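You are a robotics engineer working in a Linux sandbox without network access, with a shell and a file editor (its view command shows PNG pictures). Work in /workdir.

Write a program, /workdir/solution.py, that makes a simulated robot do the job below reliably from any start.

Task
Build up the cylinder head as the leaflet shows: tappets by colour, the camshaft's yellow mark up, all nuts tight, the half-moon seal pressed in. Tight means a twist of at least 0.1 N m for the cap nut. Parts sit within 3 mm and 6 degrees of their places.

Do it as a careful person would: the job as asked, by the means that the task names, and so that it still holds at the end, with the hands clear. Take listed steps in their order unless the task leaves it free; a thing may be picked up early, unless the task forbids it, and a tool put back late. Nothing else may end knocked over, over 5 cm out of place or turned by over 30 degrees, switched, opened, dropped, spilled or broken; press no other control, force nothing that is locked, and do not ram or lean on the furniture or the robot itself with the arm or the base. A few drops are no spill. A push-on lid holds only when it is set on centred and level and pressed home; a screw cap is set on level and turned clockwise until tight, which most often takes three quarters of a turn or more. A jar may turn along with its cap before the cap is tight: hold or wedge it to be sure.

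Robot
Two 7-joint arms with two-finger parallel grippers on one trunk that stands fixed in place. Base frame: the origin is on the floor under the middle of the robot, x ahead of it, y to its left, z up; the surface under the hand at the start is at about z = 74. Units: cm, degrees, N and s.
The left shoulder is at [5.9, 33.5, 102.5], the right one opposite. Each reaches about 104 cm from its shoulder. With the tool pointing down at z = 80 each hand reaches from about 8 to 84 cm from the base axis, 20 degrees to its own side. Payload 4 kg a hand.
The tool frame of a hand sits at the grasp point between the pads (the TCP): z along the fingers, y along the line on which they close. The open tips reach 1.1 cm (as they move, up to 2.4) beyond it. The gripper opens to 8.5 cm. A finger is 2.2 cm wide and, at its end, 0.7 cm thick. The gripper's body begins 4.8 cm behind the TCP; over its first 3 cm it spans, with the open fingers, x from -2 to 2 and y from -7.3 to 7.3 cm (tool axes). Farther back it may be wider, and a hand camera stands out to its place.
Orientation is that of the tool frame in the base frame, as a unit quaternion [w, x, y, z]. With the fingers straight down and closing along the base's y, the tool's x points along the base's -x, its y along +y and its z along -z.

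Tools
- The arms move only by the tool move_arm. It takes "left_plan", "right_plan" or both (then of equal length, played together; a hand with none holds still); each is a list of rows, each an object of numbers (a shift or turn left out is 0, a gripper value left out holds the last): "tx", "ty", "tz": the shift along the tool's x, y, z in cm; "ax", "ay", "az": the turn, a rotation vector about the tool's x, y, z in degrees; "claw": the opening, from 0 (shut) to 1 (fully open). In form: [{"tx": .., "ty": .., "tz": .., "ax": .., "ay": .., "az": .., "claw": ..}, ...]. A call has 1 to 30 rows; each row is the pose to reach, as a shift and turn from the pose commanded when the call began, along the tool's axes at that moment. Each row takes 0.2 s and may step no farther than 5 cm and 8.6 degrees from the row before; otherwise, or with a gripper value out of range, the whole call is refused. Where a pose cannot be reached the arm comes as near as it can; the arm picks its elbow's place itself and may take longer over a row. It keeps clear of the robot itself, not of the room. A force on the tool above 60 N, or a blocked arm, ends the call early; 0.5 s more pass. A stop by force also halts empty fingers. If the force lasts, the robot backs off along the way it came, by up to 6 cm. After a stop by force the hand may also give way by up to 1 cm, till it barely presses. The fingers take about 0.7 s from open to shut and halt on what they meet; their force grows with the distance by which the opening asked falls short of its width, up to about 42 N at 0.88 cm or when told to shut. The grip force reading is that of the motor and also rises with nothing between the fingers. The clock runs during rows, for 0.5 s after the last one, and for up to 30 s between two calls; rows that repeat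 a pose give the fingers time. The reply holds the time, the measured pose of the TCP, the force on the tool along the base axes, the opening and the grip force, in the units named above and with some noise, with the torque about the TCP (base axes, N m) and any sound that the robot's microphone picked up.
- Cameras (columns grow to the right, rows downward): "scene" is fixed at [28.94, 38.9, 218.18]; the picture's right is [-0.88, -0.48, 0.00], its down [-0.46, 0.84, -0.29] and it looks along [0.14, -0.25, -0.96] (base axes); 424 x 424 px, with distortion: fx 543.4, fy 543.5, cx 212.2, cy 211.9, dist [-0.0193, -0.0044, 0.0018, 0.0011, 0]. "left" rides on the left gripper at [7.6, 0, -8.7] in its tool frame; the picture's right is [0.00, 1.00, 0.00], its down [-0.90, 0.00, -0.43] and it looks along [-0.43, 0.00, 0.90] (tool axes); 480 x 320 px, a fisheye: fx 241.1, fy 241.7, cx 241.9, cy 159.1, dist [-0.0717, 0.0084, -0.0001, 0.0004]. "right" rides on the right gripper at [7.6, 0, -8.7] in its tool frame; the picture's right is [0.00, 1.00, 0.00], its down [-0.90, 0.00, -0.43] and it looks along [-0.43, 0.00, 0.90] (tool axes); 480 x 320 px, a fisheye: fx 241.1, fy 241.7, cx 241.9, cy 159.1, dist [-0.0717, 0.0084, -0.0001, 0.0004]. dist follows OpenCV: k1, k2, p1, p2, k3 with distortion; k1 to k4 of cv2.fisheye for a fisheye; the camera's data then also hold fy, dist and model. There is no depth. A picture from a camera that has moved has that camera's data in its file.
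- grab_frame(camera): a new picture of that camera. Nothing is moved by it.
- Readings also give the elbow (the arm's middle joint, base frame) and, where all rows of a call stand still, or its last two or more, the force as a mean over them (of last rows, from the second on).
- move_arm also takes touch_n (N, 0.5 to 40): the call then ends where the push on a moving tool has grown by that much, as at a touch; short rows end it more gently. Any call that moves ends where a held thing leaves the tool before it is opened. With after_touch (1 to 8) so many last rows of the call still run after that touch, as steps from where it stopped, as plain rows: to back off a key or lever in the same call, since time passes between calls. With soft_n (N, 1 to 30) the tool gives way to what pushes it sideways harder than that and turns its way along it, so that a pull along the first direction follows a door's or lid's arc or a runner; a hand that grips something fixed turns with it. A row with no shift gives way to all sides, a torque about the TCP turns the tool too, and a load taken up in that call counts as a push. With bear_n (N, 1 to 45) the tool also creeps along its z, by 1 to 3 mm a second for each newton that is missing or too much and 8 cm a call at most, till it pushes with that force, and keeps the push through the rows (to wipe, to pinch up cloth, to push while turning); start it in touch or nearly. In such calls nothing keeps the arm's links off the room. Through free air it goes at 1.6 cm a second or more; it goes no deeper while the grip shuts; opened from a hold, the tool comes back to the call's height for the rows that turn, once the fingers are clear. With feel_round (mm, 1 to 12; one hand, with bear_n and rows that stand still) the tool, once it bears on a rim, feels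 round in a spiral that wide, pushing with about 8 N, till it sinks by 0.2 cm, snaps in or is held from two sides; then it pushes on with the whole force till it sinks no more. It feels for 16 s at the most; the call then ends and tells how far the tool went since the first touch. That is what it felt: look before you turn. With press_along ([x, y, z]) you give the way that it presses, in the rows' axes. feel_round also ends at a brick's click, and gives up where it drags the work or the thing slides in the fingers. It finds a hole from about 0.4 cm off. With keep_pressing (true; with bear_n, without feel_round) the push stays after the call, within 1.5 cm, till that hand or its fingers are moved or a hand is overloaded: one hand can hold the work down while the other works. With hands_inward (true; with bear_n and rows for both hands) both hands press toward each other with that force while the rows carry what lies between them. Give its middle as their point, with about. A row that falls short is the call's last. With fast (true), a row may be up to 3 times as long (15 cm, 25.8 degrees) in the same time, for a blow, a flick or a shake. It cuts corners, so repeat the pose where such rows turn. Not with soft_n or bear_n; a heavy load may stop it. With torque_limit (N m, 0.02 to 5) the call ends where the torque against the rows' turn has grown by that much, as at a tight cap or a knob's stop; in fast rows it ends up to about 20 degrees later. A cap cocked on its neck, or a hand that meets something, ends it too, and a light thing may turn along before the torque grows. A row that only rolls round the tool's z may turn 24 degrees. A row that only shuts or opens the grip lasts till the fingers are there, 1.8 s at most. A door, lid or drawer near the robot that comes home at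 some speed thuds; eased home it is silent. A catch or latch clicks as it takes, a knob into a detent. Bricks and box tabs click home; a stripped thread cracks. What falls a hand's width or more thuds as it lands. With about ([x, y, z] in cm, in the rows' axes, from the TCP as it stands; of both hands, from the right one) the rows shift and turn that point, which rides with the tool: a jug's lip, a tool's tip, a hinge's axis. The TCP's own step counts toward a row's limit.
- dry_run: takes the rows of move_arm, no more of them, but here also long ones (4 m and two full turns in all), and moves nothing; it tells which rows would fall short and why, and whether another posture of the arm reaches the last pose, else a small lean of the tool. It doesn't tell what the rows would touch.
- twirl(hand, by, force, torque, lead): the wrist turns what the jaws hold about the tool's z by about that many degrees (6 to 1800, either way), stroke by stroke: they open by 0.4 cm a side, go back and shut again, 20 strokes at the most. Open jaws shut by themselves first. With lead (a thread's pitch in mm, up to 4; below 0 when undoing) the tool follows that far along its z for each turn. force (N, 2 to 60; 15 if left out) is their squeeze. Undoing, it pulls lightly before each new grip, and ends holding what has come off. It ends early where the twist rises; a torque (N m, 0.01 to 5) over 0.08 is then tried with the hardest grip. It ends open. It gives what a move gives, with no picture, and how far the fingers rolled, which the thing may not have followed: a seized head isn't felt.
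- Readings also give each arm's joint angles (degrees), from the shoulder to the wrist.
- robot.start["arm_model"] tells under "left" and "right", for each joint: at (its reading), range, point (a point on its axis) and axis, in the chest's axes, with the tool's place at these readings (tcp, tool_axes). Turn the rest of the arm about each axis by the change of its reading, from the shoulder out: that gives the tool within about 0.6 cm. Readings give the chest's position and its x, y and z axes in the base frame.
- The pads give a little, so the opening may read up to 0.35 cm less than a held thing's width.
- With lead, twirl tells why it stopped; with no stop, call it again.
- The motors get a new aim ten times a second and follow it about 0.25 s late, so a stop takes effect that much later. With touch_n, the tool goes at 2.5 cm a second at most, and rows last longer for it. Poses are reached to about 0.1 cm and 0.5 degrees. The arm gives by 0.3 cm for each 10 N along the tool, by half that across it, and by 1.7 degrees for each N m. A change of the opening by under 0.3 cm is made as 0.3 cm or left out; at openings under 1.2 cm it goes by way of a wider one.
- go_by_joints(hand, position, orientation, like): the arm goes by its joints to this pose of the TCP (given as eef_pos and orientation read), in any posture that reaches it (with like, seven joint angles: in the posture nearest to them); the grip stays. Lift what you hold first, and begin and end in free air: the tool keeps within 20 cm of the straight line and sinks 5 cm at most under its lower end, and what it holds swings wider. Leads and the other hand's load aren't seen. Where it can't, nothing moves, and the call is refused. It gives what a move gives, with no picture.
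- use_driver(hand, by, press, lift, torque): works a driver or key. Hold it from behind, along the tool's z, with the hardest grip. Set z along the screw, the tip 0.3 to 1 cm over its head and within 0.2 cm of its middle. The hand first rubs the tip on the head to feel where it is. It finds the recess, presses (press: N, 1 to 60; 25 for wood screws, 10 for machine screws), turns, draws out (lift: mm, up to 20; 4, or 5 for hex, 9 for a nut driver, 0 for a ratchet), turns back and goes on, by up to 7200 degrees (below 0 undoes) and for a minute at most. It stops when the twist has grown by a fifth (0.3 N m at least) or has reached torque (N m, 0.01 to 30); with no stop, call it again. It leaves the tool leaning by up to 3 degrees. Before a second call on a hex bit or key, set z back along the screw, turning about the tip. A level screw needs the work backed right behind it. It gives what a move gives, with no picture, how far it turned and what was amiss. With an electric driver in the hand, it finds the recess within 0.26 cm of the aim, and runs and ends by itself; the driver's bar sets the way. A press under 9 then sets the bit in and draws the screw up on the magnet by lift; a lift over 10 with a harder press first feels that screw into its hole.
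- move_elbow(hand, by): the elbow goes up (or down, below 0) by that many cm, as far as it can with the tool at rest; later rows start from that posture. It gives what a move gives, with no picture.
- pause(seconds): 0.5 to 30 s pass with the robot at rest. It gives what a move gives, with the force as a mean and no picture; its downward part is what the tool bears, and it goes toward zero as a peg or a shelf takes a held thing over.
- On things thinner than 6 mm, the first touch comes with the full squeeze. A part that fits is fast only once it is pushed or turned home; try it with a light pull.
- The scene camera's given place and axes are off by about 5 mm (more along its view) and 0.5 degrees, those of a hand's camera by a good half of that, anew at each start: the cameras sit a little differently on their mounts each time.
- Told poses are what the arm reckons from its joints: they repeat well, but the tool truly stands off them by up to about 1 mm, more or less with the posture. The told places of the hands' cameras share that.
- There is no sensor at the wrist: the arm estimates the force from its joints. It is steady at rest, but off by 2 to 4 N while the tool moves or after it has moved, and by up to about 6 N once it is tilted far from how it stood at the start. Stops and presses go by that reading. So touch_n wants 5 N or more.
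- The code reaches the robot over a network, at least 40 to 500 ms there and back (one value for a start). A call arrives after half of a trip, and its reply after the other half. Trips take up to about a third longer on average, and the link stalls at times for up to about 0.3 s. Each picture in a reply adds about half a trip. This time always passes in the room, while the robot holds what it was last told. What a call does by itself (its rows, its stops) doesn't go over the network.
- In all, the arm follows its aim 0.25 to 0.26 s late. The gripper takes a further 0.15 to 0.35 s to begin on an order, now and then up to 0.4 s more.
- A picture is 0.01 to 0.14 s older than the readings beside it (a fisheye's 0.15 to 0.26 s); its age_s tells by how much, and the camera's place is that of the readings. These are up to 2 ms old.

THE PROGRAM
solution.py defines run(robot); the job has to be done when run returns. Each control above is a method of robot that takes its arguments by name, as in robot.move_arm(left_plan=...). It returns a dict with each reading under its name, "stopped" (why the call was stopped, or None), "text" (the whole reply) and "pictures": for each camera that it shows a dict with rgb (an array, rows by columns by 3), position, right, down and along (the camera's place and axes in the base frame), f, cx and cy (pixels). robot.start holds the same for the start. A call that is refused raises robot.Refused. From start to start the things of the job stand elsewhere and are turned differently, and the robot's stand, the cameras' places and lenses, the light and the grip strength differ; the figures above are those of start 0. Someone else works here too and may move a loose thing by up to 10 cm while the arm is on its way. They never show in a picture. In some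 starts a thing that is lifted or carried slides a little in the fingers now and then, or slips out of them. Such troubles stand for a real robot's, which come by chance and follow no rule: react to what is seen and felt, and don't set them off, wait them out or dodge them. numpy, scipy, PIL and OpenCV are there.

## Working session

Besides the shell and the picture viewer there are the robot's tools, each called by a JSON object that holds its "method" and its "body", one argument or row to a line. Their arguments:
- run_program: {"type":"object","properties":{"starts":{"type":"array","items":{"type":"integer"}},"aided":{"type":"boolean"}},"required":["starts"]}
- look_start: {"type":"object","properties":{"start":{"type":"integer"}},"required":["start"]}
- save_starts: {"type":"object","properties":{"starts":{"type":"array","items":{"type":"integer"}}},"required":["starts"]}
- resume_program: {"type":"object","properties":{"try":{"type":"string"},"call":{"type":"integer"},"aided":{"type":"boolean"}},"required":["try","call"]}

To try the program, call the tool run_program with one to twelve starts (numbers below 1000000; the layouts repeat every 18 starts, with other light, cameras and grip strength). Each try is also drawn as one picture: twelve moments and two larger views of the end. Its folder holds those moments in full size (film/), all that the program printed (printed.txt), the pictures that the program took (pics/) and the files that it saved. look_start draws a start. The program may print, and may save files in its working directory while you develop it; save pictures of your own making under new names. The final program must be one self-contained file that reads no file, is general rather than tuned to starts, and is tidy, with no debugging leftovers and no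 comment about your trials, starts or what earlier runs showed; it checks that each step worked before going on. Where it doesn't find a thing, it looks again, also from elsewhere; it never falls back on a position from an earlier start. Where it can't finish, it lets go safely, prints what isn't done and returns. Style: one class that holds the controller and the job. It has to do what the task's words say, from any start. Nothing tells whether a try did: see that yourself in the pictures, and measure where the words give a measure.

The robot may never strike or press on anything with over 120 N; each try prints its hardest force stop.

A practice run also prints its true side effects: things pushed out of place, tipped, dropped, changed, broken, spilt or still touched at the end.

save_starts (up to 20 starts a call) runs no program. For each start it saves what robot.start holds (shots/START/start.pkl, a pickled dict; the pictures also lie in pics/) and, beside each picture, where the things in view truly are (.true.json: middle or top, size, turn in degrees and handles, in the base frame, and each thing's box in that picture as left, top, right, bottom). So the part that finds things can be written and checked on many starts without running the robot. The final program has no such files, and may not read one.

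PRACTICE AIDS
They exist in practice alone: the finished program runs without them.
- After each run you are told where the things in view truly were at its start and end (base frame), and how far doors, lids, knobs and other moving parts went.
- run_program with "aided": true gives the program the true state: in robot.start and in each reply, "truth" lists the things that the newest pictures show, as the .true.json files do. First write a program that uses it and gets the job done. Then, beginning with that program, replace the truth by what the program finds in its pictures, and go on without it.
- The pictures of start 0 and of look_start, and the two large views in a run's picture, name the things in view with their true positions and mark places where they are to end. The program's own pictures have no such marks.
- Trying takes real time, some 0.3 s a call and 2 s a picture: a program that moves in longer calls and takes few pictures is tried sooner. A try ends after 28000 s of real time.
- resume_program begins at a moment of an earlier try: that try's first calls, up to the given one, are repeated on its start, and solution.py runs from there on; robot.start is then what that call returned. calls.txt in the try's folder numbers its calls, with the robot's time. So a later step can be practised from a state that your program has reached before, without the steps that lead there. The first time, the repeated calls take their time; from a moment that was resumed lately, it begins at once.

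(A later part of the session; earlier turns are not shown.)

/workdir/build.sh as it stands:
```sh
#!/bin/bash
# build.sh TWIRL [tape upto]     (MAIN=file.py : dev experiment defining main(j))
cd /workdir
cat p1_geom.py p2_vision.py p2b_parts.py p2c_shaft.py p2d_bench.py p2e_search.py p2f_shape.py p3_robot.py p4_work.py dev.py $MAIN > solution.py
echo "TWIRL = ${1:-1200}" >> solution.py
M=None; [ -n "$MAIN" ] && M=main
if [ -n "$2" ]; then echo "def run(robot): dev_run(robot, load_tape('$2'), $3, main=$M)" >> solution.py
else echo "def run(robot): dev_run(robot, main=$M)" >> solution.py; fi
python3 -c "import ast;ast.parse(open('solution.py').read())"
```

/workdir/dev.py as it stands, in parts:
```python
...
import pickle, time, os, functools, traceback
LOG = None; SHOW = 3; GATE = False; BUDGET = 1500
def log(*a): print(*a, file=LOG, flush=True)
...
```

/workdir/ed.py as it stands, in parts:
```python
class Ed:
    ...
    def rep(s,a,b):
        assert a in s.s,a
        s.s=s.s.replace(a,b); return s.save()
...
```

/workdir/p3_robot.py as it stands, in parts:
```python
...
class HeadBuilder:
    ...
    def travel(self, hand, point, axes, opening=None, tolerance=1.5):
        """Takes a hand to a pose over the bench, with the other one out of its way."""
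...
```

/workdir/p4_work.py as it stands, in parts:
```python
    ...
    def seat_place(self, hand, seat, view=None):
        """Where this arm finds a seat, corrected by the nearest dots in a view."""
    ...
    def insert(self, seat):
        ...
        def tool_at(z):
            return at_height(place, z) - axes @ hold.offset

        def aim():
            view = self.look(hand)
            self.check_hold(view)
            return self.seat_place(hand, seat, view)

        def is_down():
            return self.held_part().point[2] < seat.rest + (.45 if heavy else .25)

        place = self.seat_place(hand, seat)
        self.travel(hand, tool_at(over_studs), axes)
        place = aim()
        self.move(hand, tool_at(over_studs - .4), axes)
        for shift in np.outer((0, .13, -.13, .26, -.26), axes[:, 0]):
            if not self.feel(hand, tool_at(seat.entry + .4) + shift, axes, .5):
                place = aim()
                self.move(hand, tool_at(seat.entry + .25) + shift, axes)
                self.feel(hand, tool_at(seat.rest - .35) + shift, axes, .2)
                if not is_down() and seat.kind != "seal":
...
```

```bash
cd /workdir && grep -n '"yellow"' p*.py; python3 - <<'E'
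from ed import Ed
import inspect
print(inspect.getsource(Ed))
E
cat x_drop.py; cat x_seal.py; cat brief.sh; cat cs.sh
```

```text
p2_vision.py:6:           "wood": (22, 38, .25, .65), "brass": (39, 66, .22, 1), "yellow": (38, 60, .46, 1)}
p2_vision.py:18:               "yellow": (.5, .5, -1), "dark": (-1 / 3,) * 3, "light": (1 / 3,) * 3}[colour]
p2c_shaft.py:54:            yellow = yellow + (np.clip(strength(rgb, "yellow") / np.maximum(rgb[..., 0], 60) - .2, 0, 1) * in_picture(view, points)).mean(1)
class Ed:
    def __init__(s,p): s.p=p; s.s=open(p).read()
    def sub(s,a,b,new):
        i=s.s.index(a); j=s.s.index(b,i) if b else len(s.s); s.s=s.s[:i]+new+s.s[j:]; return s.save()
    def rep(s,a,b):
        assert a in s.s,a
        s.s=s.s.replace(a,b); return s.save()
    def save(s): open(s.p,'w').write(s.s); return s

def main(j):
    rng = np.random.default_rng(int(abs(j.robot.start['left_eef_pos'][0]) * 1000))
    dropped = set(); old = j.route; oldfit = j.fit; cur = []
    def fit(seat): cur[:] = [seat]; oldfit(seat)
    j.fit = fit
    def route(hand, *a):
        poses = old(hand, *a); seat = cur[0] if cur else None
        if j.held and seat.name not in dropped and seat.kind in DROP:
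            dropped.add(seat.name); k = int(rng.integers(0, max(1, int(len(poses) * .8) - 2))); start, axes = j.pose(hand); rows = []
            for n, (point, target) in enumerate(poses[:min(k + 4, 22)]):
                row = dict(zip(("tx", "ty", "tz", "ax", "ay", "az"), np.r_[axes.T @ (point - start), turn_of(axes.T @ target)].tolist())); rows.append(row)
            for row in rows[-4:]: row['claw'] = min((j.held.opening + 1.) / 8.5, 1)
            j.reading = j.robot.move_arm(**{hand + '_plan': rows}); note('NOTE drop', seat.name, j.pose(hand)[0])
            j.lose(j.held_part()); j.held = None
            raise Mishap('dropped')
        return poses
    j.route = route
    oldmo = j.make_out
    def mo(views, kind, place, radius):
        r = oldmo(views, kind, place, radius)
        N = {'red': 'exhaust tappet', 'blue': 'inlet tappet', 'cap': 'bearing cap', 'nut': 'cap nut', 'seal': 'half-moon seal', 'camshaft': 'camshaft'}[kind]
        tr = {tuple(t['centre']): t for e in PX.log[-14:] for t in e[2].get('truth', []) if t['name'] == N and clearance(np.array([t['centre']]), j.solids()[18:]) > 0}
        note('TRUTH', [(t['centre'], t['yaw'], t['tilt']) for t in tr.values()], r and middle_of(r))
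        return r
    j.make_out = mo
    j.build()
DROP = ('red', 'blue', 'cap', 'nut', 'seal')
def main(j):
    rng = np.random.default_rng(int(abs(j.robot.start['left_eef_pos'][0]) * 1000))
    dropped = set(); old = j.route; oldfit = j.fit; cur = []
    def fit(seat): cur[:] = [seat]; oldfit(seat)
    j.fit = fit
    def route(hand, *a):
        poses = old(hand, *a); seat = cur[0] if cur else None
        if j.held and seat.name not in dropped and seat.kind in DROP:
            dropped.add(seat.name); k = int(rng.integers(0, max(1, int(len(poses) * .8) - 2))); start, axes = j.pose(hand); rows = []
            for n, (point, target) in enumerate(poses[:min(k + 4, 22)]):
                row = dict(zip(("tx", "ty", "tz", "ax", "ay", "az"), np.r_[axes.T @ (point - start), turn_of(axes.T @ target)].tolist())); rows.append(row)
            for row in rows[-4:]: row['claw'] = min((j.held.opening + 1.) / 8.5, 1)
            j.reading = j.robot.move_arm(**{hand + '_plan': rows}); note('NOTE drop', seat.name, j.pose(hand)[0])
            j.lose(j.held_part()); j.held = None
            raise Mishap('dropped')
        return poses
    j.route = route
    oldmo = j.make_out
    def mo(views, kind, place, radius):
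        r = oldmo(views, kind, place, radius)
        N = {'red': 'exhaust tappet', 'blue': 'inlet tappet', 'cap': 'bearing cap', 'nut': 'cap nut', 'seal': 'half-moon seal', 'camshaft': 'camshaft'}[kind]
        tr = {tuple(t['centre']): t for e in PX.log[-14:] for t in e[2].get('truth', []) if t['name'] == N and clearance(np.array([t['centre']]), j.solids()[18:]) > 0}
        note('TRUTH', [(t['centre'], t['yaw'], t['tilt']) for t in tr.values()], r and middle_of(r))
        return r
    j.make_out = mo
    global DROP
    k = int(rng.integers(0, 1000)); DROP = ('camshaft',) if k % 4 else ()
    du = (0, .15, -.15, .25, -.25)[k % 5]; note('NOTE du', du)
    oldsp = j.seat_place
    j.seat_place = lambda hand, seat, view=None: oldsp(hand, seat, view) + (du * unit(j.head.yaw + 90) if seat.kind == 'seal' and view else 0)
    j.steps = [j.steps[4], j.steps[1]] + ([] if DROP else [j.steps[2][:1], j.steps[3][:2]])
    j.build()
DROP = ('red', 'blue', 'cap', 'nut', 'seal')
#!/bin/bash
# brief.sh NNN : the notable lines of a batch
for d in /workdir/runs/$1_start*; do echo "== $(basename $d) $(tail -1 $d/log.txt) relays $(grep -c choose_spot $d/log.txt)"
grep -e MISHAP -e HOLD -e blocked -e '!! call' -e Error -e Trouble -e ' mark ' -e 'seal touch' -e NOTE $d/log.txt | sed -e 's/   */ /' | cut -c1-${2:-170} | head -${3:-14}; done
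#!/bin/bash
# cs.sh run lines : camshaft story
sed -n '/fit \[half-moon seal\] ->/,$p' /workdir/runs/$1/log.txt | sed -e 's/^parts.*\({camshaft[^}]*}\).*/L \1/' -e 's/^parts.*/L none/' | grep -e '^L ' -e MISHAP -e NOTE -e ' mark ' -e examine_shaft -e 'pick .*camshaft' -e ' in \[' -e blocked -e thud| sed -e 's/   *#/#/' -e 's/camshaft //g' -e 's/ yaw=/ y/g; s/ roll=/ r/g; s/ pitch=/ p/g; s/ score=0/ s/g; s/ room=.*-> None//; s/RAISED.*/X/; s/ t[0-9]*\]/]/; s/\([0-9][0-9]\.[0-9]\)[0-9]/\1/g; s/MISHAP/M/' | cut -c1-140 | head -${2:-12}
```

```bash
cd /workdir && python3 - <<'E'
from ed import Ed
Ed('p2_vision.py').rep('''"brass": (39, 66, .22, 1), "yellow": (38, 60, .46, 1)}''','''"brass": (39, 66, .22, 1)}''')
Ed('p4_work.py').rep('''        place = self.seat_place(hand, seat)
        self.travel(hand, tool_at(over_studs), axes)''','''        place, self.snapped = self.seat_place(hand, seat), False
        self.travel(hand, tool_at(over_studs), axes)''')
Ed('dev.py').rep('BUDGET = 1500','BUDGET = 6000')
E
./build.sh 1200 && cat t8.py && OMP_NUM_THREADS=1 timeout 500 python3 t8.py 018_start24 2>&1 | tail -20 | cut -c1-400
```

```text
# replay the survey of tapes with the current build; compare the camshaft with the truth
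import sys,os
from truth import truth
src=open('/workdir/solution.py').read(); RUNS=sys.argv[1:]; TR={r:truth(int(r.split('start')[1])%18) for r in RUNS}
os.makedirs('/tmp/rp',exist_ok=True); os.chdir('/tmp/rp'); exec(src)
LOG=open('log.txt','w')
class R: Refused=RuntimeError
for r in RUNS:
    import glob
    T=pickle.load(open(sorted(glob.glob(f'/workdir/runs/{r}/tape*.pkl'))[0],'rb')); PX=Proxy(R(),T,10**9); j=HeadBuilder(PX); t=time.time(); j.survey()
    c=[t for t in TR[r] if t['name']=='camshaft'][0]
    print(r,[fmt(p) for p in j.listed('camshaft')],fmt(np.array(c['centre'])+2.15*unit(c['yaw']+180)),c['yaw']+180,{k:len(j.listed(k)) for k in SIZE},len(j.hints),'%.0fs'%(time.time()-t))
018_start24 ['{camshaft [36.05,-5.61,77.7] yaw=95.14 pitch=0.86 score=0.21}'] [36.31,-5.46,77.4] 95.0 {'red': 3, 'blue': 3, 'cap': 3, 'nut': 6, 'seal': 1} 4 13s
```

{"method": "run_program", "body": {
  "starts": [33,35,41,48,47,31,32,34,38,39]
}}

```text
start 33: the program ran to its end; ended at 2091 s after 684 calls; force stops 0; side effects: none; picture: runs/019_start33/film.png
truly, at the start (base frame, cm): inlet tappet middle [62.4, 48.1, 75.3], turned -96.0 degrees; exhaust tappet middle [41.5, 49.0, 76.1], turned -77.0 degrees; inlet tappet middle [39.9, 27.7, 75.3], turned -124.0 degrees; exhaust tappet middle [67.7, 52.3, 75.3], turned -24.0 degrees; inlet tappet middle [58.1, 31.4, 75.3], turned -161.0 degrees; exhaust tappet middle [42.8, 43.6, 76.1], turned -77.0 degrees; camshaft middle [37.0, 11.2, 77.4], turned -77.0 degrees; bearing cap middle [52.7, -22.2, 75.0], turned 166.0 degrees; bearing cap middle [60.2, -32.8, 75.0], turned 106.0 degrees; bearing cap middle [79.8, -17.5, 75.0], turned 126.0 degrees; cap nut middle [63.4, -10.7, 74.7], turned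 63.0 degrees; cap nut middle [56.5, -8.6, 74.7], turned -179.0 degrees; cap nut middle [37.9, -11.5, 74.7], turned -175.0 degrees; cap nut middle [57.5, -18.7, 74.7], turned -98.0 degrees; cap nut middle [68.4, -19.2, 74.7], turned 56.0 degrees; cap nut middle [55.9, -13.0, 74.7], turned 153.0 degrees
truly, at the end (base frame, cm): inlet tappet middle [50.6, 23.8, 81.4], turned 166.0 degrees; exhaust tappet middle [55.7, 1.5, 81.4], turned -178.0 degrees; inlet tappet middle [54.5, 6.6, 81.4], turned 155.0 degrees; exhaust tappet middle [53.7, 10.1, 81.4], turned -124.0 degrees; inlet tappet middle [52.5, 15.2, 81.4], turned 93.0 degrees; exhaust tappet middle [51.8, 18.7, 81.4], turned -163.0 degrees; camshaft middle [52.6, 14.8, 84.2], turned -77.0 degrees; bearing cap middle [55.1, 4.0, 85.2], turned -77.0 degrees; bearing cap middle [51.2, 21.2, 85.2], turned 103.0 degrees; bearing cap middle [53.2, 12.6, 85.2], turned -77.0 degrees; cap nut middle [52.6, 3.5, 86.9], turned 61.0 degrees; cap nut middle [55.6, 13.2, 86.9], turned -62.0 degrees; cap nut middle [48.7, 20.7, 86.9], turned -173.0 degrees; cap nut middle [57.5, 4.6, 86.9], turned -69.0 degrees; cap nut middle [50.7, 12.1, 86.9], turned 68.0 degrees; cap nut middle [53.6, 21.8, 86.9], turned -178.0 degrees

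start 35: the program ran to its end; ended at 2165 s after 694 calls; force stops 0; side effects: none; picture: runs/019_start35/film.png
truly, at the start (base frame, cm): inlet tappet middle [71.4, 31.8, 76.1], turned -99.0 degrees; exhaust tappet middle [58.1, 36.6, 75.3], turned 76.0 degrees; inlet tappet middle [64.2, 27.3, 76.1], turned -99.0 degrees; exhaust tappet middle [70.5, 47.0, 75.3], turned 23.0 degrees; inlet tappet middle [77.2, 17.8, 75.3], turned 104.0 degrees; exhaust tappet middle [65.1, 33.0, 76.1], turned -94.0 degrees; camshaft middle [47.6, 4.9, 77.4], turned -99.0 degrees; bearing cap middle [76.3, -5.0, 75.0], turned 64.0 degrees; bearing cap middle [68.0, -19.5, 75.0], turned -124.0 degrees; bearing cap middle [74.3, -32.1, 75.0], turned -125.0 degrees; cap nut middle [54.0, -20.7, 74.7], turned -123.0 degrees; cap nut middle [48.7, -16.8, 74.7], turned 133.0 degrees; cap nut middle [60.7, -20.8, 74.7], turned -111.0 degrees; cap nut middle [38.5, -16.7, 74.7], turned -133.0 degrees; cap nut middle [62.8, -29.8, 74.7], turned 41.0 degrees; cap nut middle [40.8, -24.3, 74.7], turned -13.0 degrees
truly, at the end (base frame, cm): inlet tappet middle [62.1, -5.9, 81.4], turned -91.0 degrees; inlet tappet middle [64.9, 11.4, 81.4], turned 168.0 degrees; exhaust tappet middle [61.3, -11.1, 81.4], turned 32.0 degrees; inlet tappet middle [63.5, 2.7, 81.4], turned 11.0 degrees; exhaust tappet middle [64.1, 6.3, 81.4], turned 162.0 degrees; camshaft middle [63.4, 2.3, 84.2], turned -99.0 degrees; bearing cap middle [63.1, 0.1, 85.2], turned 81.0 degrees; bearing cap middle [64.5, 8.8, 85.2], turned 81.0 degrees; bearing cap middle [61.7, -8.5, 85.2], turned -99.0 degrees; cap nut middle [60.6, 0.6, 86.9], turned -131.0 degrees; cap nut middle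 [62.0, 9.3, 86.9], turned 121.0 degrees; cap nut middle [59.2, -8.1, 86.9], turned -21.0 degrees; cap nut middle [65.6, -0.2, 86.9], turned -129.0 degrees; cap nut middle [67.0, 8.5, 86.9], turned 53.0 degrees; cap nut middle [64.2, -8.9, 86.9], turned -16.0 degrees; half-moon seal middle [60.6, -15.2, 83.2], turned -99.0 degrees

start 41: the program ran to its end; ended at 2156 s after 695 calls; force stops 0; side effects: none; picture: runs/019_start41/film.png
truly, at the start (base frame, cm): inlet tappet middle [80.3, 10.6, 75.3], turned -139.0 degrees; exhaust tappet middle [61.3, 33.9, 76.1], turned -104.0 degrees; inlet tappet middle [58.6, 23.2, 76.1], turned -104.0 degrees; exhaust tappet middle [83.5, 24.0, 75.3], turned -98.0 degrees; inlet tappet middle [69.3, 5.2, 75.3], turned -104.0 degrees; exhaust tappet middle [59.9, 28.6, 76.1], turned -104.0 degrees; camshaft middle [40.2, 2.3, 77.4], turned -104.0 degrees; bearing cap middle [27.6, -41.6, 75.0], turned -153.0 degrees; bearing cap middle [36.6, -51.8, 75.0], turned -61.0 degrees; bearing cap middle [54.3, -37.9, 75.0], turned -62.0 degrees; cap nut middle [52.0, -25.0, 74.7], turned -43.0 degrees; cap nut middle [51.7, -21.0, 74.7], turned -21.0 degrees; cap nut middle [37.6, -28.0, 74.7], turned 67.0 degrees; cap nut middle [33.1, -20.9, 74.7], turned 173.0 degrees; cap nut middle [61.4, -30.6, 74.7], turned 79.0 degrees; cap nut middle [47.5, -26.5, 74.7], turned -109.0 degrees
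truly, at the end (base frame, cm): camshaft middle [55.7, -1.6, 84.2], turned -104.0 degrees; bearing cap middle [57.3, 4.8, 85.2], turned 76.0 degrees; bearing cap middle [53.0, -12.2, 85.2], turned 76.0 degrees; bearing cap middle [55.1, -3.8, 85.2], turned 76.0 degrees; cap nut middle [50.6, -11.7, 86.9], turned 49.0 degrees; cap nut middle [55.5, -12.9, 86.9], turned 158.0 degrees; cap nut middle [52.7, -3.1, 86.9], turned 56.0 degrees; cap nut middle [57.6, -4.3, 86.9], turned -16.0 degrees; half-moon seal middle [51.4, -18.9, 83.2], turned 77.0 degrees

start 48: the program ran to its end; ended at 2744 s after 1032 calls; force stops 0; side effects: none; picture: runs/019_start48/film.png
truly, at the start (base frame, cm): inlet tappet middle [67.2, 32.7, 75.3], turned -40.0 degrees; exhaust tappet middle [47.7, 40.2, 76.1], turned -95.0 degrees; inlet tappet middle [53.3, 20.7, 75.3], turned 17.0 degrees; exhaust tappet middle [54.0, 39.7, 76.1], turned -95.0 degrees; inlet tappet middle [64.3, 13.9, 75.3], turned 45.0 degrees; exhaust tappet middle [47.2, 34.7, 76.1], turned -95.0 degrees; camshaft middle [25.8, 7.7, 75.9], turned -92.0 degrees; bearing cap middle [58.4, -3.6, 75.0], turned 173.0 degrees; bearing cap middle [27.4, -33.9, 75.0], turned 62.0 degrees; bearing cap middle [30.8, -14.9, 75.0], turned 61.0 degrees; cap nut middle [46.8, -19.0, 74.7], turned -143.0 degrees; cap nut middle [43.7, -26.8, 74.7], turned -20.0 degrees; cap nut middle [41.0, -21.3, 74.7], turned 180.0 degrees; cap nut middle [41.1, -17.7, 74.7], turned 178.0 degrees; cap nut middle [24.7, -22.2, 74.7], turned 147.0 degrees; half-moon seal middle [46.1, -36.8, 74.9], turned 107.0 degrees
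truly, at the end (base frame, cm): inlet tappet middle [48.0, 4.7, 81.4], turned -134.0 degrees; inlet tappet middle [48.7, 13.4, 81.4], turned -160.0 degrees; inlet tappet middle [47.3, -4.1, 81.4], turned -34.0 degrees; camshaft middle [48.0, 4.2, 84.2], turned -95.0 degrees; bearing cap middle [47.8, 2.0, 85.2], turned -95.0 degrees; bearing cap middle [48.5, 10.9, 85.2], turned 85.0 degrees; bearing cap middle [47.1, -6.7, 85.2], turned 85.0 degrees; cap nut middle [46.0, 11.0, 86.9], turned 10.0 degrees; cap nut middle [45.3, 2.3, 86.9], turned -54.0 degrees; cap nut middle [44.6, -6.5, 86.9], turned -2.0 degrees; cap nut middle [49.6, -6.9, 86.9], turned -73.0 degrees; cap nut middle [50.3, 1.9, 86.9], turned -65.0 degrees; cap nut middle [51.0, 10.6, 86.9], turned 180.0 degrees; half-moon seal middle [46.5, -13.5, 83.2], turned -94.0 degrees

start 47: the program ran to its end; ended at 2271 s after 746 calls; force stops 0; side effects: none; picture: runs/019_start47/film.png
truly, at the start (base frame, cm): inlet tappet middle [68.1, 13.9, 76.1], turned -98.0 degrees; exhaust tappet middle [44.2, 18.3, 75.3], turned -165.0 degrees; inlet tappet middle [51.4, 0.9, 75.3], turned -58.0 degrees; exhaust tappet middle [68.9, 19.4, 76.1], turned -98.0 degrees; inlet tappet middle [83.9, -2.8, 75.3], turned 32.0 degrees; exhaust tappet middle [61.8, 14.5, 76.1], turned -96.0 degrees; camshaft middle [38.9, -23.6, 75.9], turned -89.0 degrees; bearing cap middle [37.5, -48.3, 75.0], turned 4.0 degrees; bearing cap middle [58.6, -63.5, 75.0], turned 153.0 degrees; cap nut middle [64.9, -37.5, 74.7], turned 78.0 degrees; cap nut middle [57.4, -38.2, 74.7], turned -51.0 degrees; cap nut middle [50.7, -40.6, 74.7], turned -1.0 degrees; cap nut middle [61.4, -43.1,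 74.7], turned -83.0 degrees; cap nut middle [50.2, -48.7, 74.7], turned 71.0 degrees; cap nut middle [45.4, -53.5, 74.7], turned 104.0 degrees; half-moon seal middle [56.9, -52.1, 74.9], turned 37.0 degrees
truly, at the end (base frame, cm): inlet tappet middle [60.7, -15.2, 81.4], turned -66.0 degrees; exhaust tappet middle [58.7, -29.0, 81.4], turned -130.0 degrees; inlet tappet middle [59.5, -23.9, 81.4], turned 19.0 degrees; exhaust tappet middle [60.0, -20.3, 81.4], turned -77.0 degrees; inlet tappet middle [62.0, -6.5, 81.4], turned 94.0 degrees; exhaust tappet middle [61.2, -11.7, 81.4], turned -60.0 degrees; camshaft middle [60.7, -15.7, 84.2], turned -98.0 degrees; bearing cap middle [69.6, -13.8, 75.0], turned -5.0 degrees; bearing cap middle [59.2, -26.5, 85.2], turned 82.0 degrees; bearing cap middle [60.3, -17.8, 85.2], turned -98.0 degrees; cap nut middle [59.1, -8.7, 86.9], turned 175.0 degrees; cap nut middle [64.1, -9.4, 86.9], turned 53.0 degrees; cap nut middle [61.6, -26.8, 86.9], turned -36.0 degrees; cap nut middle [57.9, -17.4, 86.9], turned -77.0 degrees; cap nut middle [56.6, -26.1, 86.9], turned 93.0 degrees; cap nut middle [62.8, -18.1, 86.9], turned 151.0 degrees
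Not done: bearing cap 3 (the bearing cap 3 can't be gripped where it lies).

start 31: the program ran to its end; ended at 2324 s after 807 calls; force stops 0; side effects: none; picture: runs/019_start31/film.png
truly, at the start (base frame, cm): inlet tappet middle [69.4, 25.9, 75.3], turned 123.0 degrees; exhaust tappet middle [44.0, 33.3, 75.3], turned -46.0 degrees; inlet tappet middle [54.5, 21.1, 76.1], turned -95.0 degrees; exhaust tappet middle [65.7, 42.4, 75.3], turned -143.0 degrees; inlet tappet middle [60.9, 20.6, 76.1], turned -95.0 degrees; exhaust tappet middle [54.9, 26.6, 76.1], turned -95.0 degrees; camshaft middle [39.8, -2.6, 77.4], turned -95.0 degrees; bearing cap middle [70.9, -12.3, 75.0], turned 142.0 degrees; bearing cap middle [71.1, -42.5, 75.0], turned 18.0 degrees; bearing cap middle [37.1, -43.4, 75.0], turned -115.0 degrees; cap nut middle [52.0, -25.9, 74.7], turned 43.0 degrees; cap nut middle [41.6, -24.9, 74.7], turned 179.0 degrees; cap nut middle [59.9, -26.0, 74.7], turned -6.0 degrees; cap nut middle [38.3, -32.2, 74.7], turned 24.0 degrees; cap nut middle [45.1, -27.6, 74.7], turned -71.0 degrees; cap nut middle [55.6, -31.5, 74.7], turned 98.0 degrees
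truly, at the end (base frame, cm): inlet tappet middle [55.8, -3.5, 81.4], turned 32.0 degrees; exhaust tappet middle [54.7, -17.4, 81.4], turned -35.0 degrees; inlet tappet middle [56.5, 5.3, 81.4], turned -67.0 degrees; exhaust tappet middle [55.4, -8.7, 81.4], turned 113.0 degrees; inlet tappet middle [55.1, -12.3, 81.4], turned 180.0 degrees; exhaust tappet middle [56.1, 0.1, 81.4], turned -152.0 degrees; camshaft middle [55.8, -3.9, 84.2], turned -95.0 degrees; bearing cap middle [55.6, -6.0, 85.2], turned -94.0 degrees; bearing cap middle [54.9, -14.8, 85.2], turned 85.0 degrees; bearing cap middle [56.3, 2.7, 85.2], turned -95.0 degrees; cap nut middle [57.4, -15.0, 86.9], turned 163.0 degrees; cap nut middle [53.8, 2.9, 86.9], turned -119.0 degrees; cap nut middle [58.8, 2.5, 86.9], turned 110.0 degrees; cap nut middle [53.1, -5.9, 86.9], turned 54.0 degrees; cap nut middle [58.1, -6.3, 86.9], turned -76.0 degrees; cap nut middle [52.4, -14.7, 86.9], turned 98.0 degrees
Not done: half-moon seal (the half-moon seal can't be gripped where it lies).

start 32: the program ran to its end; ended at 3377 s after 1117 calls; force stops 0; side effects: none; picture: runs/019_start32/film.png
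truly, at the start (base frame, cm): inlet tappet middle [52.9, 21.8, 76.1], turned -78.0 degrees; exhaust tappet middle [45.5, 25.9, 76.1], turned -78.0 degrees; inlet tappet middle [54.6, 7.2, 75.3], turned -145.0 degrees; exhaust tappet middle [58.8, 30.8, 75.3], turned -177.0 degrees; inlet tappet middle [62.9, 14.7, 75.3], turned -45.0 degrees; exhaust tappet middle [46.6, 20.5, 76.1], turned -78.0 degrees; camshaft middle [40.4, -11.8, 77.4], turned -78.0 degrees; bearing cap middle [57.6, -60.0, 75.0], turned -32.0 degrees; bearing cap middle [79.5, -41.4, 75.0], turned 113.0 degrees; bearing cap middle [68.1, -6.6, 75.0], turned 13.0 degrees; cap nut middle [45.2, -32.0, 74.7], turned 47.0 degrees; cap nut middle [49.0, -35.5, 74.7], turned -20.0 degrees; cap nut middle [56.4, -40.9, 74.7], turned 56.0 degrees; cap nut middle [71.6, -37.6, 74.7], turned 129.0 degrees; cap nut middle [64.8, -42.2, 74.7], turned 18.0 degrees; half-moon seal middle [62.1, -50.9, 75.9], turned -78.0 degrees
truly, at the end (base frame, cm): inlet tappet middle [57.8, -16.7, 81.4], turned -15.0 degrees; camshaft middle [56.1, -8.5, 84.2], turned -78.0 degrees; bearing cap middle [58.4, -19.2, 85.2], turned 103.0 degrees; bearing cap middle [56.6, -10.6, 85.2], turned -78.0 degrees; bearing cap middle [54.7, -2.0, 85.2], turned -78.0 degrees; cap nut middle [57.1, -1.5, 86.9], turned 167.0 degrees; cap nut middle [52.2, -2.6, 86.9], turned 57.0 degrees; cap nut middle [55.9, -19.8, 86.9], turned -21.0 degrees; cap nut middle [60.8, -18.7, 86.9], turned 91.0 degrees; cap nut middle [54.1, -11.2, 86.9], turned 160.0 degrees; cap nut middle [59.0, -10.1, 86.9], turned 47.0 degrees; half-moon seal middle [59.8, -25.9, 83.2], turned -79.0 degrees

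start 34: the program ran to its end; ended at 2205 s after 692 calls; force stops 0; side effects: none; picture: runs/019_start34/film.png
truly, at the start (base frame, cm): inlet tappet middle [69.1, 21.4, 75.3], turned -128.0 degrees; exhaust tappet middle [52.6, 34.6, 76.1], turned -82.0 degrees; inlet tappet middle [52.1, 23.9, 76.1], turned -92.0 degrees; exhaust tappet middle [66.1, 36.5, 75.3], turned 63.0 degrees; inlet tappet middle [52.4, 14.8, 75.3], turned 170.0 degrees; exhaust tappet middle [58.4, 29.2, 76.1], turned -93.0 degrees; camshaft middle [38.7, -0.5, 77.4], turned -92.0 degrees; bearing cap middle [71.8, -28.9, 75.0], turned 133.0 degrees; bearing cap middle [37.2, -25.8, 75.0], turned 179.0 degrees; bearing cap middle [67.1, -17.9, 75.0], turned -113.0 degrees; cap nut middle [44.3, -9.4, 74.7], turned 68.0 degrees; cap nut middle [46.5, -19.0, 74.7], turned 154.0 degrees; cap nut middle [53.9, -25.0, 74.7], turned -137.0 degrees; cap nut middle [46.0, -35.0, 74.7], turned 135.0 degrees; cap nut middle [49.1, -28.3, 74.7], turned -20.0 degrees; cap nut middle [31.7, -36.3, 74.7], turned 78.0 degrees
truly, at the end (base frame, cm): camshaft middle [54.7, -1.0, 84.2], turned -92.0 degrees; bearing cap middle [54.6, -3.2, 85.2], turned -91.0 degrees; bearing cap middle [54.9, 5.6, 85.2], turned 88.0 degrees; cap nut middle [57.3, 5.5, 86.9], turned -66.0 degrees; cap nut middle [52.3, 5.7, 86.9], turned -172.0 degrees; cap nut middle [52.1, -3.1, 86.9], turned -5.0 degrees; cap nut middle [57.1, -3.2, 86.9], turned 106.0 degrees; half-moon seal middle [54.2, -18.8, 83.2], turned 87.0 degrees

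start 38: the program ran to its end; ended at 2422 s after 759 calls; force stops 0; side effects: none; picture: runs/019_start38/film.png
truly, at the start (base frame, cm): inlet tappet middle [86.7, 22.4, 75.3], turned -53.0 degrees; exhaust tappet middle [63.7, 45.4, 75.3], turned -32.0 degrees; inlet tappet middle [63.1, 23.3, 76.1], turned -98.0 degrees; exhaust tappet middle [85.8, 41.2, 75.3], turned 84.0 degrees; inlet tappet middle [69.4, 22.4, 76.1], turned -98.0 degrees; exhaust tappet middle [63.9, 28.5, 76.1], turned -95.0 degrees; camshaft middle [47.1, 0.4, 77.4], turned -98.0 degrees; bearing cap middle [67.0, -26.0, 75.0], turned -90.0 degrees; bearing cap middle [69.1, -37.9, 75.0], turned 7.0 degrees; bearing cap middle [38.8, -38.4, 75.0], turned -7.0 degrees; cap nut middle [58.6, -21.8, 74.7], turned -95.0 degrees; cap nut middle [43.1, -22.6, 74.7], turned 117.0 degrees; cap nut middle [60.8, -29.8, 74.7], turned -131.0 degrees; cap nut middle [48.1, -20.8, 74.7], turned 105.0 degrees; cap nut middle [48.9, -37.0, 74.7], turned -141.0 degrees; cap nut middle [50.3, -45.4, 74.7], turned -90.0 degrees
truly, at the end (base frame, cm): inlet tappet middle [63.0, -1.3, 81.4], turned -153.0 degrees; exhaust tappet middle [61.1, -15.2, 81.4], turned -91.0 degrees; inlet tappet middle [64.2, 7.4, 81.4], turned 178.0 degrees; exhaust tappet middle [63.5, 2.3, 81.4], turned -29.0 degrees; inlet tappet middle [61.8, -10.1, 81.4], turned -148.0 degrees; exhaust tappet middle [62.3, -6.5, 81.4], turned -40.0 degrees; camshaft middle [62.9, -1.7, 84.2], turned -98.0 degrees; bearing cap middle [62.7, -3.9, 85.2], turned -98.0 degrees; bearing cap middle [63.8, 4.8, 85.2], turned -98.0 degrees; bearing cap middle [61.5, -12.7, 85.2], turned 82.0 degrees;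 cap nut middle [65.1, -4.2, 86.9], turned 112.0 degrees; cap nut middle [63.9, -13.0, 86.9], turned -145.0 degrees; cap nut middle [66.3, 4.5, 86.9], turned 178.0 degrees; cap nut middle [59.0, -12.3, 86.9], turned -133.0 degrees; half-moon seal middle [60.6, -19.4, 83.2], turned 82.0 degrees

start 39: the program ran to its end; ended at 1990 s after 608 calls; force stops 0; side effects: none; picture: runs/019_start39/film.png
truly, at the start (base frame, cm): inlet tappet middle [82.8, 33.3, 75.3], turned 111.0 degrees; exhaust tappet middle [64.1, 52.7, 75.3], turned -114.0 degrees; inlet tappet middle [55.2, 28.1, 76.1], turned -92.0 degrees; exhaust tappet middle [76.9, 45.3, 75.3], turned 94.0 degrees; inlet tappet middle [61.6, 27.9, 76.1], turned -92.0 degrees; exhaust tappet middle [55.4, 33.6, 76.1], turned -92.0 degrees; camshaft middle [41.3, 3.9, 77.4], turned -92.0 degrees; bearing cap middle [59.3, -30.9, 75.0], turned -36.0 degrees; bearing cap middle [68.3, 5.9, 75.0], turned 75.0 degrees; bearing cap middle [71.8, -25.0, 75.0], turned 149.0 degrees; cap nut middle [49.0, -20.3, 74.7], turned -143.0 degrees; cap nut middle [40.9, -14.9, 74.7], turned -91.0 degrees; cap nut middle [58.1, -18.5, 74.7], turned -53.0 degrees; cap nut middle [41.1, -21.0, 74.7], turned -27.0 degrees; cap nut middle [36.4, -31.4, 74.7], turned 103.0 degrees; cap nut middle [42.8, -40.4, 74.7], turned -19.0 degrees
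truly, at the end (base frame, cm): inlet tappet middle [57.3, 3.6, 81.4], turned 9.0 degrees; inlet tappet middle [57.0, -5.1, 81.4], turned -146.0 degrees; exhaust tappet middle [57.5, 7.2, 81.4], turned -18.0 degrees; inlet tappet middle [57.7, 12.4, 81.4], turned -177.0 degrees; exhaust tappet middle [57.1, -1.6, 81.4], turned 180.0 degrees; camshaft middle [57.3, 3.2, 84.2], turned -92.0 degrees; bearing cap middle [57.3, 1.1, 85.2], turned 88.0 degrees; bearing cap middle [57.6, 9.8, 85.2], turned 87.0 degrees; bearing cap middle [56.9, -7.7, 85.2], turned -92.0 degrees; cap nut middle [59.7, 0.9, 86.9], turned -12.0 degrees; cap nut middle [60.1, 9.7, 86.9], turned -58.0 degrees; cap nut middle [55.1, 9.9, 86.9], turned -2.0 degrees; cap nut middle [54.7, 1.1, 86.9], turned 1.0 degrees; cap nut middle [54.3, -7.7, 86.9], turned 110.0 degrees; cap nut middle [59.3, -7.9, 86.9], turned -20.0 degrees; half-moon seal middle [56.6, -14.6, 83.2], turned -92.0 degrees
```

```bash
cd /workdir; ./brief.sh 019 170 22
```

```text
== 019_start31 real 3166.645430803299 sim 2324.4 relays 4
 #78 NOTE shaft {camshaft [40.14,-0.4,77.41] yaw=85.86 pitch=-0.15 score=0.27}
 #113 HOLD [0.23,-0.01,-0.0] 0.0
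 #113 MISHAP the red has slid in the fingers
 !! call 257 move_arm stopped in row 6 (left hand): the held thing left the tool; the commanded pose is now the measured one | heard None
 #258 MISHAP the blue has slipped out of the fingers
 #390 MISHAP the left arm fell short
 #392 MISHAP the left arm fell short
 #394 MISHAP the left arm fell short
 #396 MISHAP the left arm fell short
 #398 MISHAP the left arm fell short
 #400 MISHAP the left arm fell short
 #472 NOTE close {camshaft [40.14,-0.44,77.66] yaw=85.45 pitch=0.42 score=0.41}
 #498 mark {roll=1.5 shift=0.03 score=0.31} 0.18
 !! call 612 twirl the twist at the wrist rose to the torque asked for | heard None
 !! call 613 twirl the twist at the wrist rose to the torque asked for | heard None
 !! call 640 twirl the twist at the wrist rose to the torque asked for | heard None
 !! call 641 twirl the twist at the wrist rose to the torque asked for | heard None
 !! call 667 twirl the twist at the wrist rose to the torque asked for | heard None
 !! call 668 twirl the twist at the wrist rose to the torque asked for | heard None
 !! call 694 twirl the twist at the wrist rose to the torque asked for | heard None
 !! call 695 twirl the twist at the wrist rose to the torque asked for | heard None
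 !! call 723 twirl the twist at the wrist rose to the torque asked for | heard None
== 019_start32 real 4521.632593154907 sim 3376.4 relays 12
 #77 NOTE shaft {camshaft [40.09,-9.68,77.55] yaw=102.75 pitch=0.59 score=0.16}
 #77 NOTE shaft {camshaft [40.11,-9.68,77.55] yaw=101.72 pitch=0.86 score=0.2}
 !! call 89 move_arm stopped in row 5 (right hand): the held thing left the tool; the commanded pose is now the measured one | heard None
 #90 MISHAP the red has slipped out of the fingers
 #332 NOTE close {camshaft [40.18,-9.67,77.81] yaw=101.72 pitch=1.09 score=0.33}
 #358 mark {roll=0.5 shift=0.1 score=0.35} 0.28
 !! call 395 move_arm stopped in row 5 (right hand): the held thing left the tool; the commanded pose is now the measured one | heard thud
 #396 MISHAP the cap has slipped out of the fingers
 #461 NOTE opening 7.6 7.4
 #462 MISHAP the cap was not gripped squarely
 #551 NOTE met [-0.12,-0.14,0.86]
 #551 MISHAP the cap was not gripped squarely
 #578 NOTE met [0.2,0.0,1.09]
 #578 MISHAP the cap was not gripped squarely
 #604 NOTE met [-0.08,-0.03,0.87]
 #604 MISHAP the cap was not gripped squarely
 #630 NOTE met [0.2,0.01,0.9]
 #630 MISHAP the cap was not gripped squarely
 #703 HOLD [0.26,0.03,0.0] 0.0
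 #703 MISHAP the cap has slid in the fingers
 !! call 759 twirl the twist at the wrist rose to the torque asked for | heard None
 !! call 760 twirl the twist at the wrist rose to the torque asked for | heard None
== 019_start33 real 2929.8939924240112 sim 2091.1 relays 3
 #79 NOTE shaft {camshaft [36.88,13.3,77.76] yaw=102.12 pitch=2.34 score=0.24}
 #163 MISHAP the blue is not under the fingers
 #290 NOTE close {camshaft [36.79,13.4,77.7] yaw=102.12 pitch=1.25 score=0.38}
 #315 mark {roll=-0.5 shift=-0.02 score=0.26} 0.51
 #360 NOTE seated cap 0.11
 !! call 461 twirl the twist at the wrist rose to the torque asked for | heard None
 !! call 462 twirl the twist at the wrist rose to the torque asked for | heard None
 !! call 488 twirl the twist at the wrist rose to the torque asked for | heard None
 !! call 489 twirl the twist at the wrist rose to the torque asked for | heard None
 !! call 516 twirl the twist at the wrist rose to the torque asked for | heard None
 !! call 517 twirl the twist at the wrist rose to the torque asked for | heard None
 !! call 543 twirl the twist at the wrist rose to the torque asked for | heard None
 !! call 544 twirl the twist at the wrist rose to the torque asked for | heard None
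 !! call 570 twirl the twist at the wrist rose to the torque asked for | heard None
 !! call 571 twirl the twist at the wrist rose to the torque asked for | heard None
 !! call 597 twirl the twist at the wrist rose to the torque asked for | heard None
 !! call 598 twirl the twist at the wrist rose to the torque asked for | heard None
 #633 NOTE opening 3.31 3.8
 #634 MISHAP the seal was not gripped squarely
 !! call 682 move_arm  | heard snap
== 019_start34 real 3047.7479107379913 sim 2204.8 relays 6
 #79 NOTE shaft {camshaft [38.89,1.65,77.4] yaw=88.58 score=0.27}
 #259 NOTE close {camshaft [38.86,1.65,77.52] yaw=88.58 pitch=-0.17 score=0.41}
 #285 mark {roll=-1.0 shift=0.03 score=0.31} 0.5
 !! call 403 twirl the twist at the wrist rose to the torque asked for | heard None
 !! call 404 twirl the twist at the wrist rose to the torque asked for | heard None
 !! call 430 twirl the twist at the wrist rose to the torque asked for | heard None
 !! call 431 twirl the twist at the wrist rose to the torque asked for | heard None
 !! call 457 twirl the twist at the wrist rose to the torque asked for | heard None
 !! call 458 twirl the twist at the wrist rose to the torque asked for | heard None
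 !! call 503 twirl the twist at the wrist rose to the torque asked for | heard None
 !! call 504 twirl the twist at the wrist rose to the torque asked for | heard None
 !! call 550 twirl the twist at the wrist rose to the torque asked for | heard None
 !! call 551 twirl the twist at the wrist rose to the torque asked for | heard None
 #553 MISHAP no grip was found for the nut 6
 !! call 635 twirl the twist at the wrist rose to the torque asked for | heard None
 !! call 636 twirl the twist at the wrist rose to the torque asked for | heard None
 !! call 690 move_arm  | heard snap
== 019_start35 real 3064.5033576488495 sim 2164.7 relays 6
 #78 NOTE shaft {camshaft [47.83,7.07,77.55] yaw=80.86 pitch=-0.86 score=0.25}
 #300 NOTE close {camshaft [48.15,6.99,77.56] yaw=80.86 pitch=0.34 score=0.4}
 #325 mark {roll=-0.5 shift=0.0 score=0.29} 0.49
 #397 NOTE seated cap 0.04
 #401 MISHAP no grip was found for the bearing cap 2
 !! call 504 twirl the twist at the wrist rose to the torque asked for | heard None
 !! call 505 twirl the twist at the wrist rose to the torque asked for | heard None
 !! call 530 twirl the twist at the wrist rose to the torque asked for | heard None
 !! call 531 twirl the twist at the wrist rose to the torque asked for | heard None
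 !! call 558 twirl the twist at the wrist rose to the torque asked for | heard None
 !! call 559 twirl the twist at the wrist rose to the torque asked for | heard None
 !! call 605 twirl the twist at the wrist rose to the torque asked for | heard None
 !! call 606 twirl the twist at the wrist rose to the torque asked for | heard None
 !! call 633 twirl the twist at the wrist rose to the torque asked for | heard None
 !! call 634 twirl the twist at the wrist rose to the torque asked for | heard None
 !! call 660 twirl the twist at the wrist rose to the torque asked for | heard None
 !! call 661 twirl the twist at the wrist rose to the torque asked for | heard None
 !! call 692 move_arm  | heard snap
== 019_start38 real 3251.8325181007385 sim 2421.6 relays 9
 #78 NOTE shaft {camshaft [47.3,2.57,77.85] yaw=82.0 pitch=1.72 score=0.23}
 #194 MISHAP the red is not under the fingers
 #382 NOTE close {camshaft [47.56,2.51,77.5] yaw=82.23 pitch=0.06 score=0.39}
 #407 mark {roll=-2.0 shift=0.05 score=0.31} 0.46
 #478 NOTE seated cap 0.17
 !! call 550 twirl the twist at the wrist rose to the torque asked for | heard None
 !! call 551 twirl the twist at the wrist rose to the torque asked for | heard None
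 !! call 578 twirl the twist at the wrist rose to the torque asked for | heard None
 !! call 579 twirl the twist at the wrist rose to the torque asked for | heard None
 !! call 602 move_arm stopped in row 2 (right hand): it sank and bears again, or is held from two sides; the commanded pose is now the measured one | heard None
 #603 blocked, felt round
 !! call 605 twirl the twist at the wrist rose to the torque asked for | heard None
 !! call 606 twirl the twist at the wrist rose to the torque asked for | heard None
 !! call 633 twirl the twist at the wrist rose to the torque asked for | heard None
 !! call 634 twirl the twist at the wrist rose to the torque asked for | heard None
 !! call 678 twirl the twist at the wrist rose to the torque asked for | heard None
 !! call 679 twirl the twist at the wrist rose to the torque asked for | heard None
 !! call 725 twirl the twist at the wrist rose to the torque asked for | heard None
 !! call 726 twirl the twist at the wrist rose to the torque asked for | heard None
 !! call 757 move_arm  | heard snap
== 019_start39 real 2818.16051197052 sim 1989.6 relays 4
 #78 NOTE shaft {camshaft [41.18,6.1,77.41] yaw=88.13 pitch=-1.1 score=0.23}
 #274 NOTE close {camshaft [41.55,6.12,77.51] yaw=87.73 pitch=0.16 score=0.36}
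 #299 mark {roll=-0.5 shift=0.03 score=0.27} 0.42
 !! call 419 twirl the twist at the wrist rose to the torque asked for | heard None
 !! call 420 twirl the twist at the wrist rose to the torque asked for | heard None
 !! call 446 twirl the twist at the wrist rose to the torque asked for | heard None
 !! call 447 twirl the twist at the wrist rose to the torque asked for | heard None
 !! call 474 twirl the twist at the wrist rose to the torque asked for | heard None
 !! call 475 twirl the twist at the wrist rose to the torque asked for | heard None
 !! call 500 twirl the twist at the wrist rose to the torque asked for | heard None
 !! call 501 twirl the twist at the wrist rose to the torque asked for | heard None
 !! call 529 twirl the twist at the wrist rose to the torque asked for | heard None
 !! call 530 twirl the twist at the wrist rose to the torque asked for | heard None
 !! call 574 twirl the twist at the wrist rose to the torque asked for | heard None
 !! call 575 twirl the twist at the wrist rose to the torque asked for | heard None
 !! call 606 move_arm  | heard snap
== 019_start41 real 3089.6502408981323 sim 2155.9 relays 5
 #78 NOTE shaft {camshaft [41.05,4.46,77.6] yaw=75.72 pitch=-0.0 score=0.22}
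 #277 NOTE close {camshaft [40.87,4.26,77.62] yaw=75.72 pitch=0.57 score=0.39}
 #303 mark {roll=1.0 shift=0.03 score=0.29} 0.47
 !! call 442 twirl the twist at the wrist rose to the torque asked for | heard None
 !! call 443 twirl the twist at the wrist rose to the torque asked for | heard None
 #452 MISHAP the nut is not under the fingers
 !! call 535 twirl the twist at the wrist rose to the torque asked for | heard None
 !! call 536 twirl the twist at the wrist rose to the torque asked for | heard None
 !! call 563 twirl the twist at the wrist rose to the torque asked for | heard None
 !! call 564 twirl the twist at the wrist rose to the torque asked for | heard None
 !! call 589 twirl the twist at the wrist rose to the torque asked for | heard None
 !! call 590 twirl the twist at the wrist rose to the torque asked for | heard None
 !! call 616 twirl the twist at the wrist rose to the torque asked for | heard None
 !! call 617 twirl the twist at the wrist rose to the torque asked for | heard None
 !! call 661 twirl the twist at the wrist rose to the torque asked for | heard None
 !! call 662 twirl the twist at the wrist rose to the torque asked for | heard None
 !! call 693 move_arm  | heard snap
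== 019_start47 real 3007.249402284622 sim 2270.8 relays 4
 #74 NOTE shaft {camshaft [38.94,-21.5,75.7] yaw=92.0 pitch=0.86 score=0.22}
 #78 MISHAP the red is no longer where it was seen
 !! call 281 move_arm stopped in row 2 (right hand): it sank and bears again, or is held from two sides; the commanded pose is now the measured one | heard None
 #282 blocked, felt round
 #338 NOTE close {camshaft [38.91,-21.43,75.97] yaw=91.54 pitch=1.49 score=0.38}
 #338 MISHAP no grip was found for the camshaft
 #376 NOTE shaft {camshaft [39.04,-21.41,76.0] yaw=91.63 pitch=1.97 score=0.21}
 #386 NOTE close {camshaft [39.04,-21.46,76.2] yaw=90.95 pitch=2.48 score=0.41}
 #396 NOTE opening 3.08 2.2
 #402 NOTE opening 3.08 2.2
 #424 mark {roll=-3.0 shift=0.08 score=0.31} 0.13
 #495 MISHAP no grip was found for the bearing cap 3
 #524 NOTE opening 0.0 7.8
 #525 MISHAP the cap was not gripped squarely
[547-546 t873] approach [bearing cap 3] RAISED Trouble("the bearing cap 3 can't be gripped where it lies")
[527-546 t873] fit [bearing cap 3] RAISED Trouble("the bearing cap 3 can't be gripped where it lies")
 #547 MISHAP TROUBLE the bearing cap 3 can't be gripped where it lies
 !! call 572 twirl the twist at the wrist rose to the torque asked for | heard None
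 !! call 573 twirl the twist at the wrist rose to the torque asked for | heard None
 !! call 600 twirl the twist at the wrist rose to the torque asked for | heard None
 !! call 601 twirl the twist at the wrist rose to the torque asked for | heard None
 !! call 627 twirl the twist at the wrist rose to the torque asked for | heard None
== 019_start48 real 3631.775100708008 sim 2744.3 relays 5
 #78 NOTE shaft {camshaft [26.1,9.87,75.93] yaw=88.31 pitch=1.65 score=0.21}
 #160 MISHAP the blue is not under the fingers
 #287 NOTE close {camshaft [26.1,9.76,76.14] yaw=87.45 pitch=2.22 score=0.4}
 #312 mark {roll=-3.5 shift=0.13 score=0.3} 0.47
 #337 mark {roll=-0.5 shift=0.0 score=0.29} 0.47
 !! call 701 twirl the twist at the wrist rose to the torque asked for | heard None
 !! call 702 twirl the twist at the wrist rose to the torque asked for | heard None
 !! call 730 twirl the twist at the wrist rose to the torque asked for | heard None
 !! call 731 twirl the twist at the wrist rose to the torque asked for | heard None
 !! call 757 twirl the twist at the wrist rose to the torque asked for | heard None
 !! call 758 twirl the twist at the wrist rose to the torque asked for | heard None
 !! call 783 twirl the twist at the wrist rose to the torque asked for | heard None
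 !! call 784 twirl the twist at the wrist rose to the torque asked for | heard None
 !! call 810 twirl the twist at the wrist rose to the torque asked for | heard None
 !! call 811 twirl the twist at the wrist rose to the torque asked for | heard None
 #821 MISHAP the nut is not under the fingers
 !! call 922 twirl the twist at the wrist rose to the torque asked for | heard None
 !! call 923 twirl the twist at the wrist rose to the torque asked for | heard None
 #969 blocked [0.0,0.08,1.12] [-1.2,-0.7,0.8]
 #975 blocked [-0.02,0.18,1.08] [-1.7,-0.8,-0.3]
 #981 blocked [-0.03,-0.12,1.08] [-0.5,-2.0,1.2]
 #987 blocked [-0.03,0.32,1.04] [-0.6,-2.0,0.0]
```

```bash
cd /workdir && sed -i "s/ -e NOTE \$d\/log.txt | / -e NOTE \$d\/log.txt | grep -v -e 'torque asked' -e 'NOTE shaft' -e 'NOTE close' | /" brief.sh && cat lg.sh && ./lg.sh 019_start47 490 548 330; grep -e '^parts' -e '^hints' runs/019_start47/log.txt | cut -c1-1200
```

```text
#!/bin/bash
# lg.sh run from to
grep -v -e ' dots ' -e '\] pick .*-> None' /workdir/runs/$1/log.txt | sed -e 's/ score=[0-9.-]*//g' -e 's/ yaw=/ y/g' -e 's/   */  /' | sed -n "${2:-1},${3:-9999}p" | cut -c1-${4:-200}
parts {camshaft [38.94,-21.5,75.7] yaw=92.0 pitch=0.86 score=0.22} {red [61.71,14.5,77.4] yaw=83.34} {red [68.85,19.38,77.4] yaw=48.21} {red [44.1,18.39,76.6] yaw=88.25} {blue [51.38,0.94,76.6] yaw=173.63} {blue [68.12,13.92,77.4] yaw=81.5} {blue [83.82,-2.8,76.6] yaw=163.22} {cap [58.64,-63.48,76.0] yaw=63.43} {cap [69.58,-16.04,76.0] yaw=85.86} {nut [61.4,-43.17,75.4] yaw=56.36} {nut [50.29,-48.65,75.4] yaw=103.41} {nut [50.7,-40.7,75.4] yaw=113.29} {nut [45.4,-53.47,75.4] yaw=119.94} {nut [64.95,-37.52,75.4] yaw=90.8} {nut [57.39,-38.25,75.4] yaw=83.22} {seal [56.9,-52.11,75.9] yaw=124.06}
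hints {cap [37.69,-48.3,76.2] yaw=93.85 followed=False} {cap [43.12,-24.82,76.2] yaw=7.92 followed=False} {nut [108.09,40.67,76.2] yaw=-176.77 followed=False}
```

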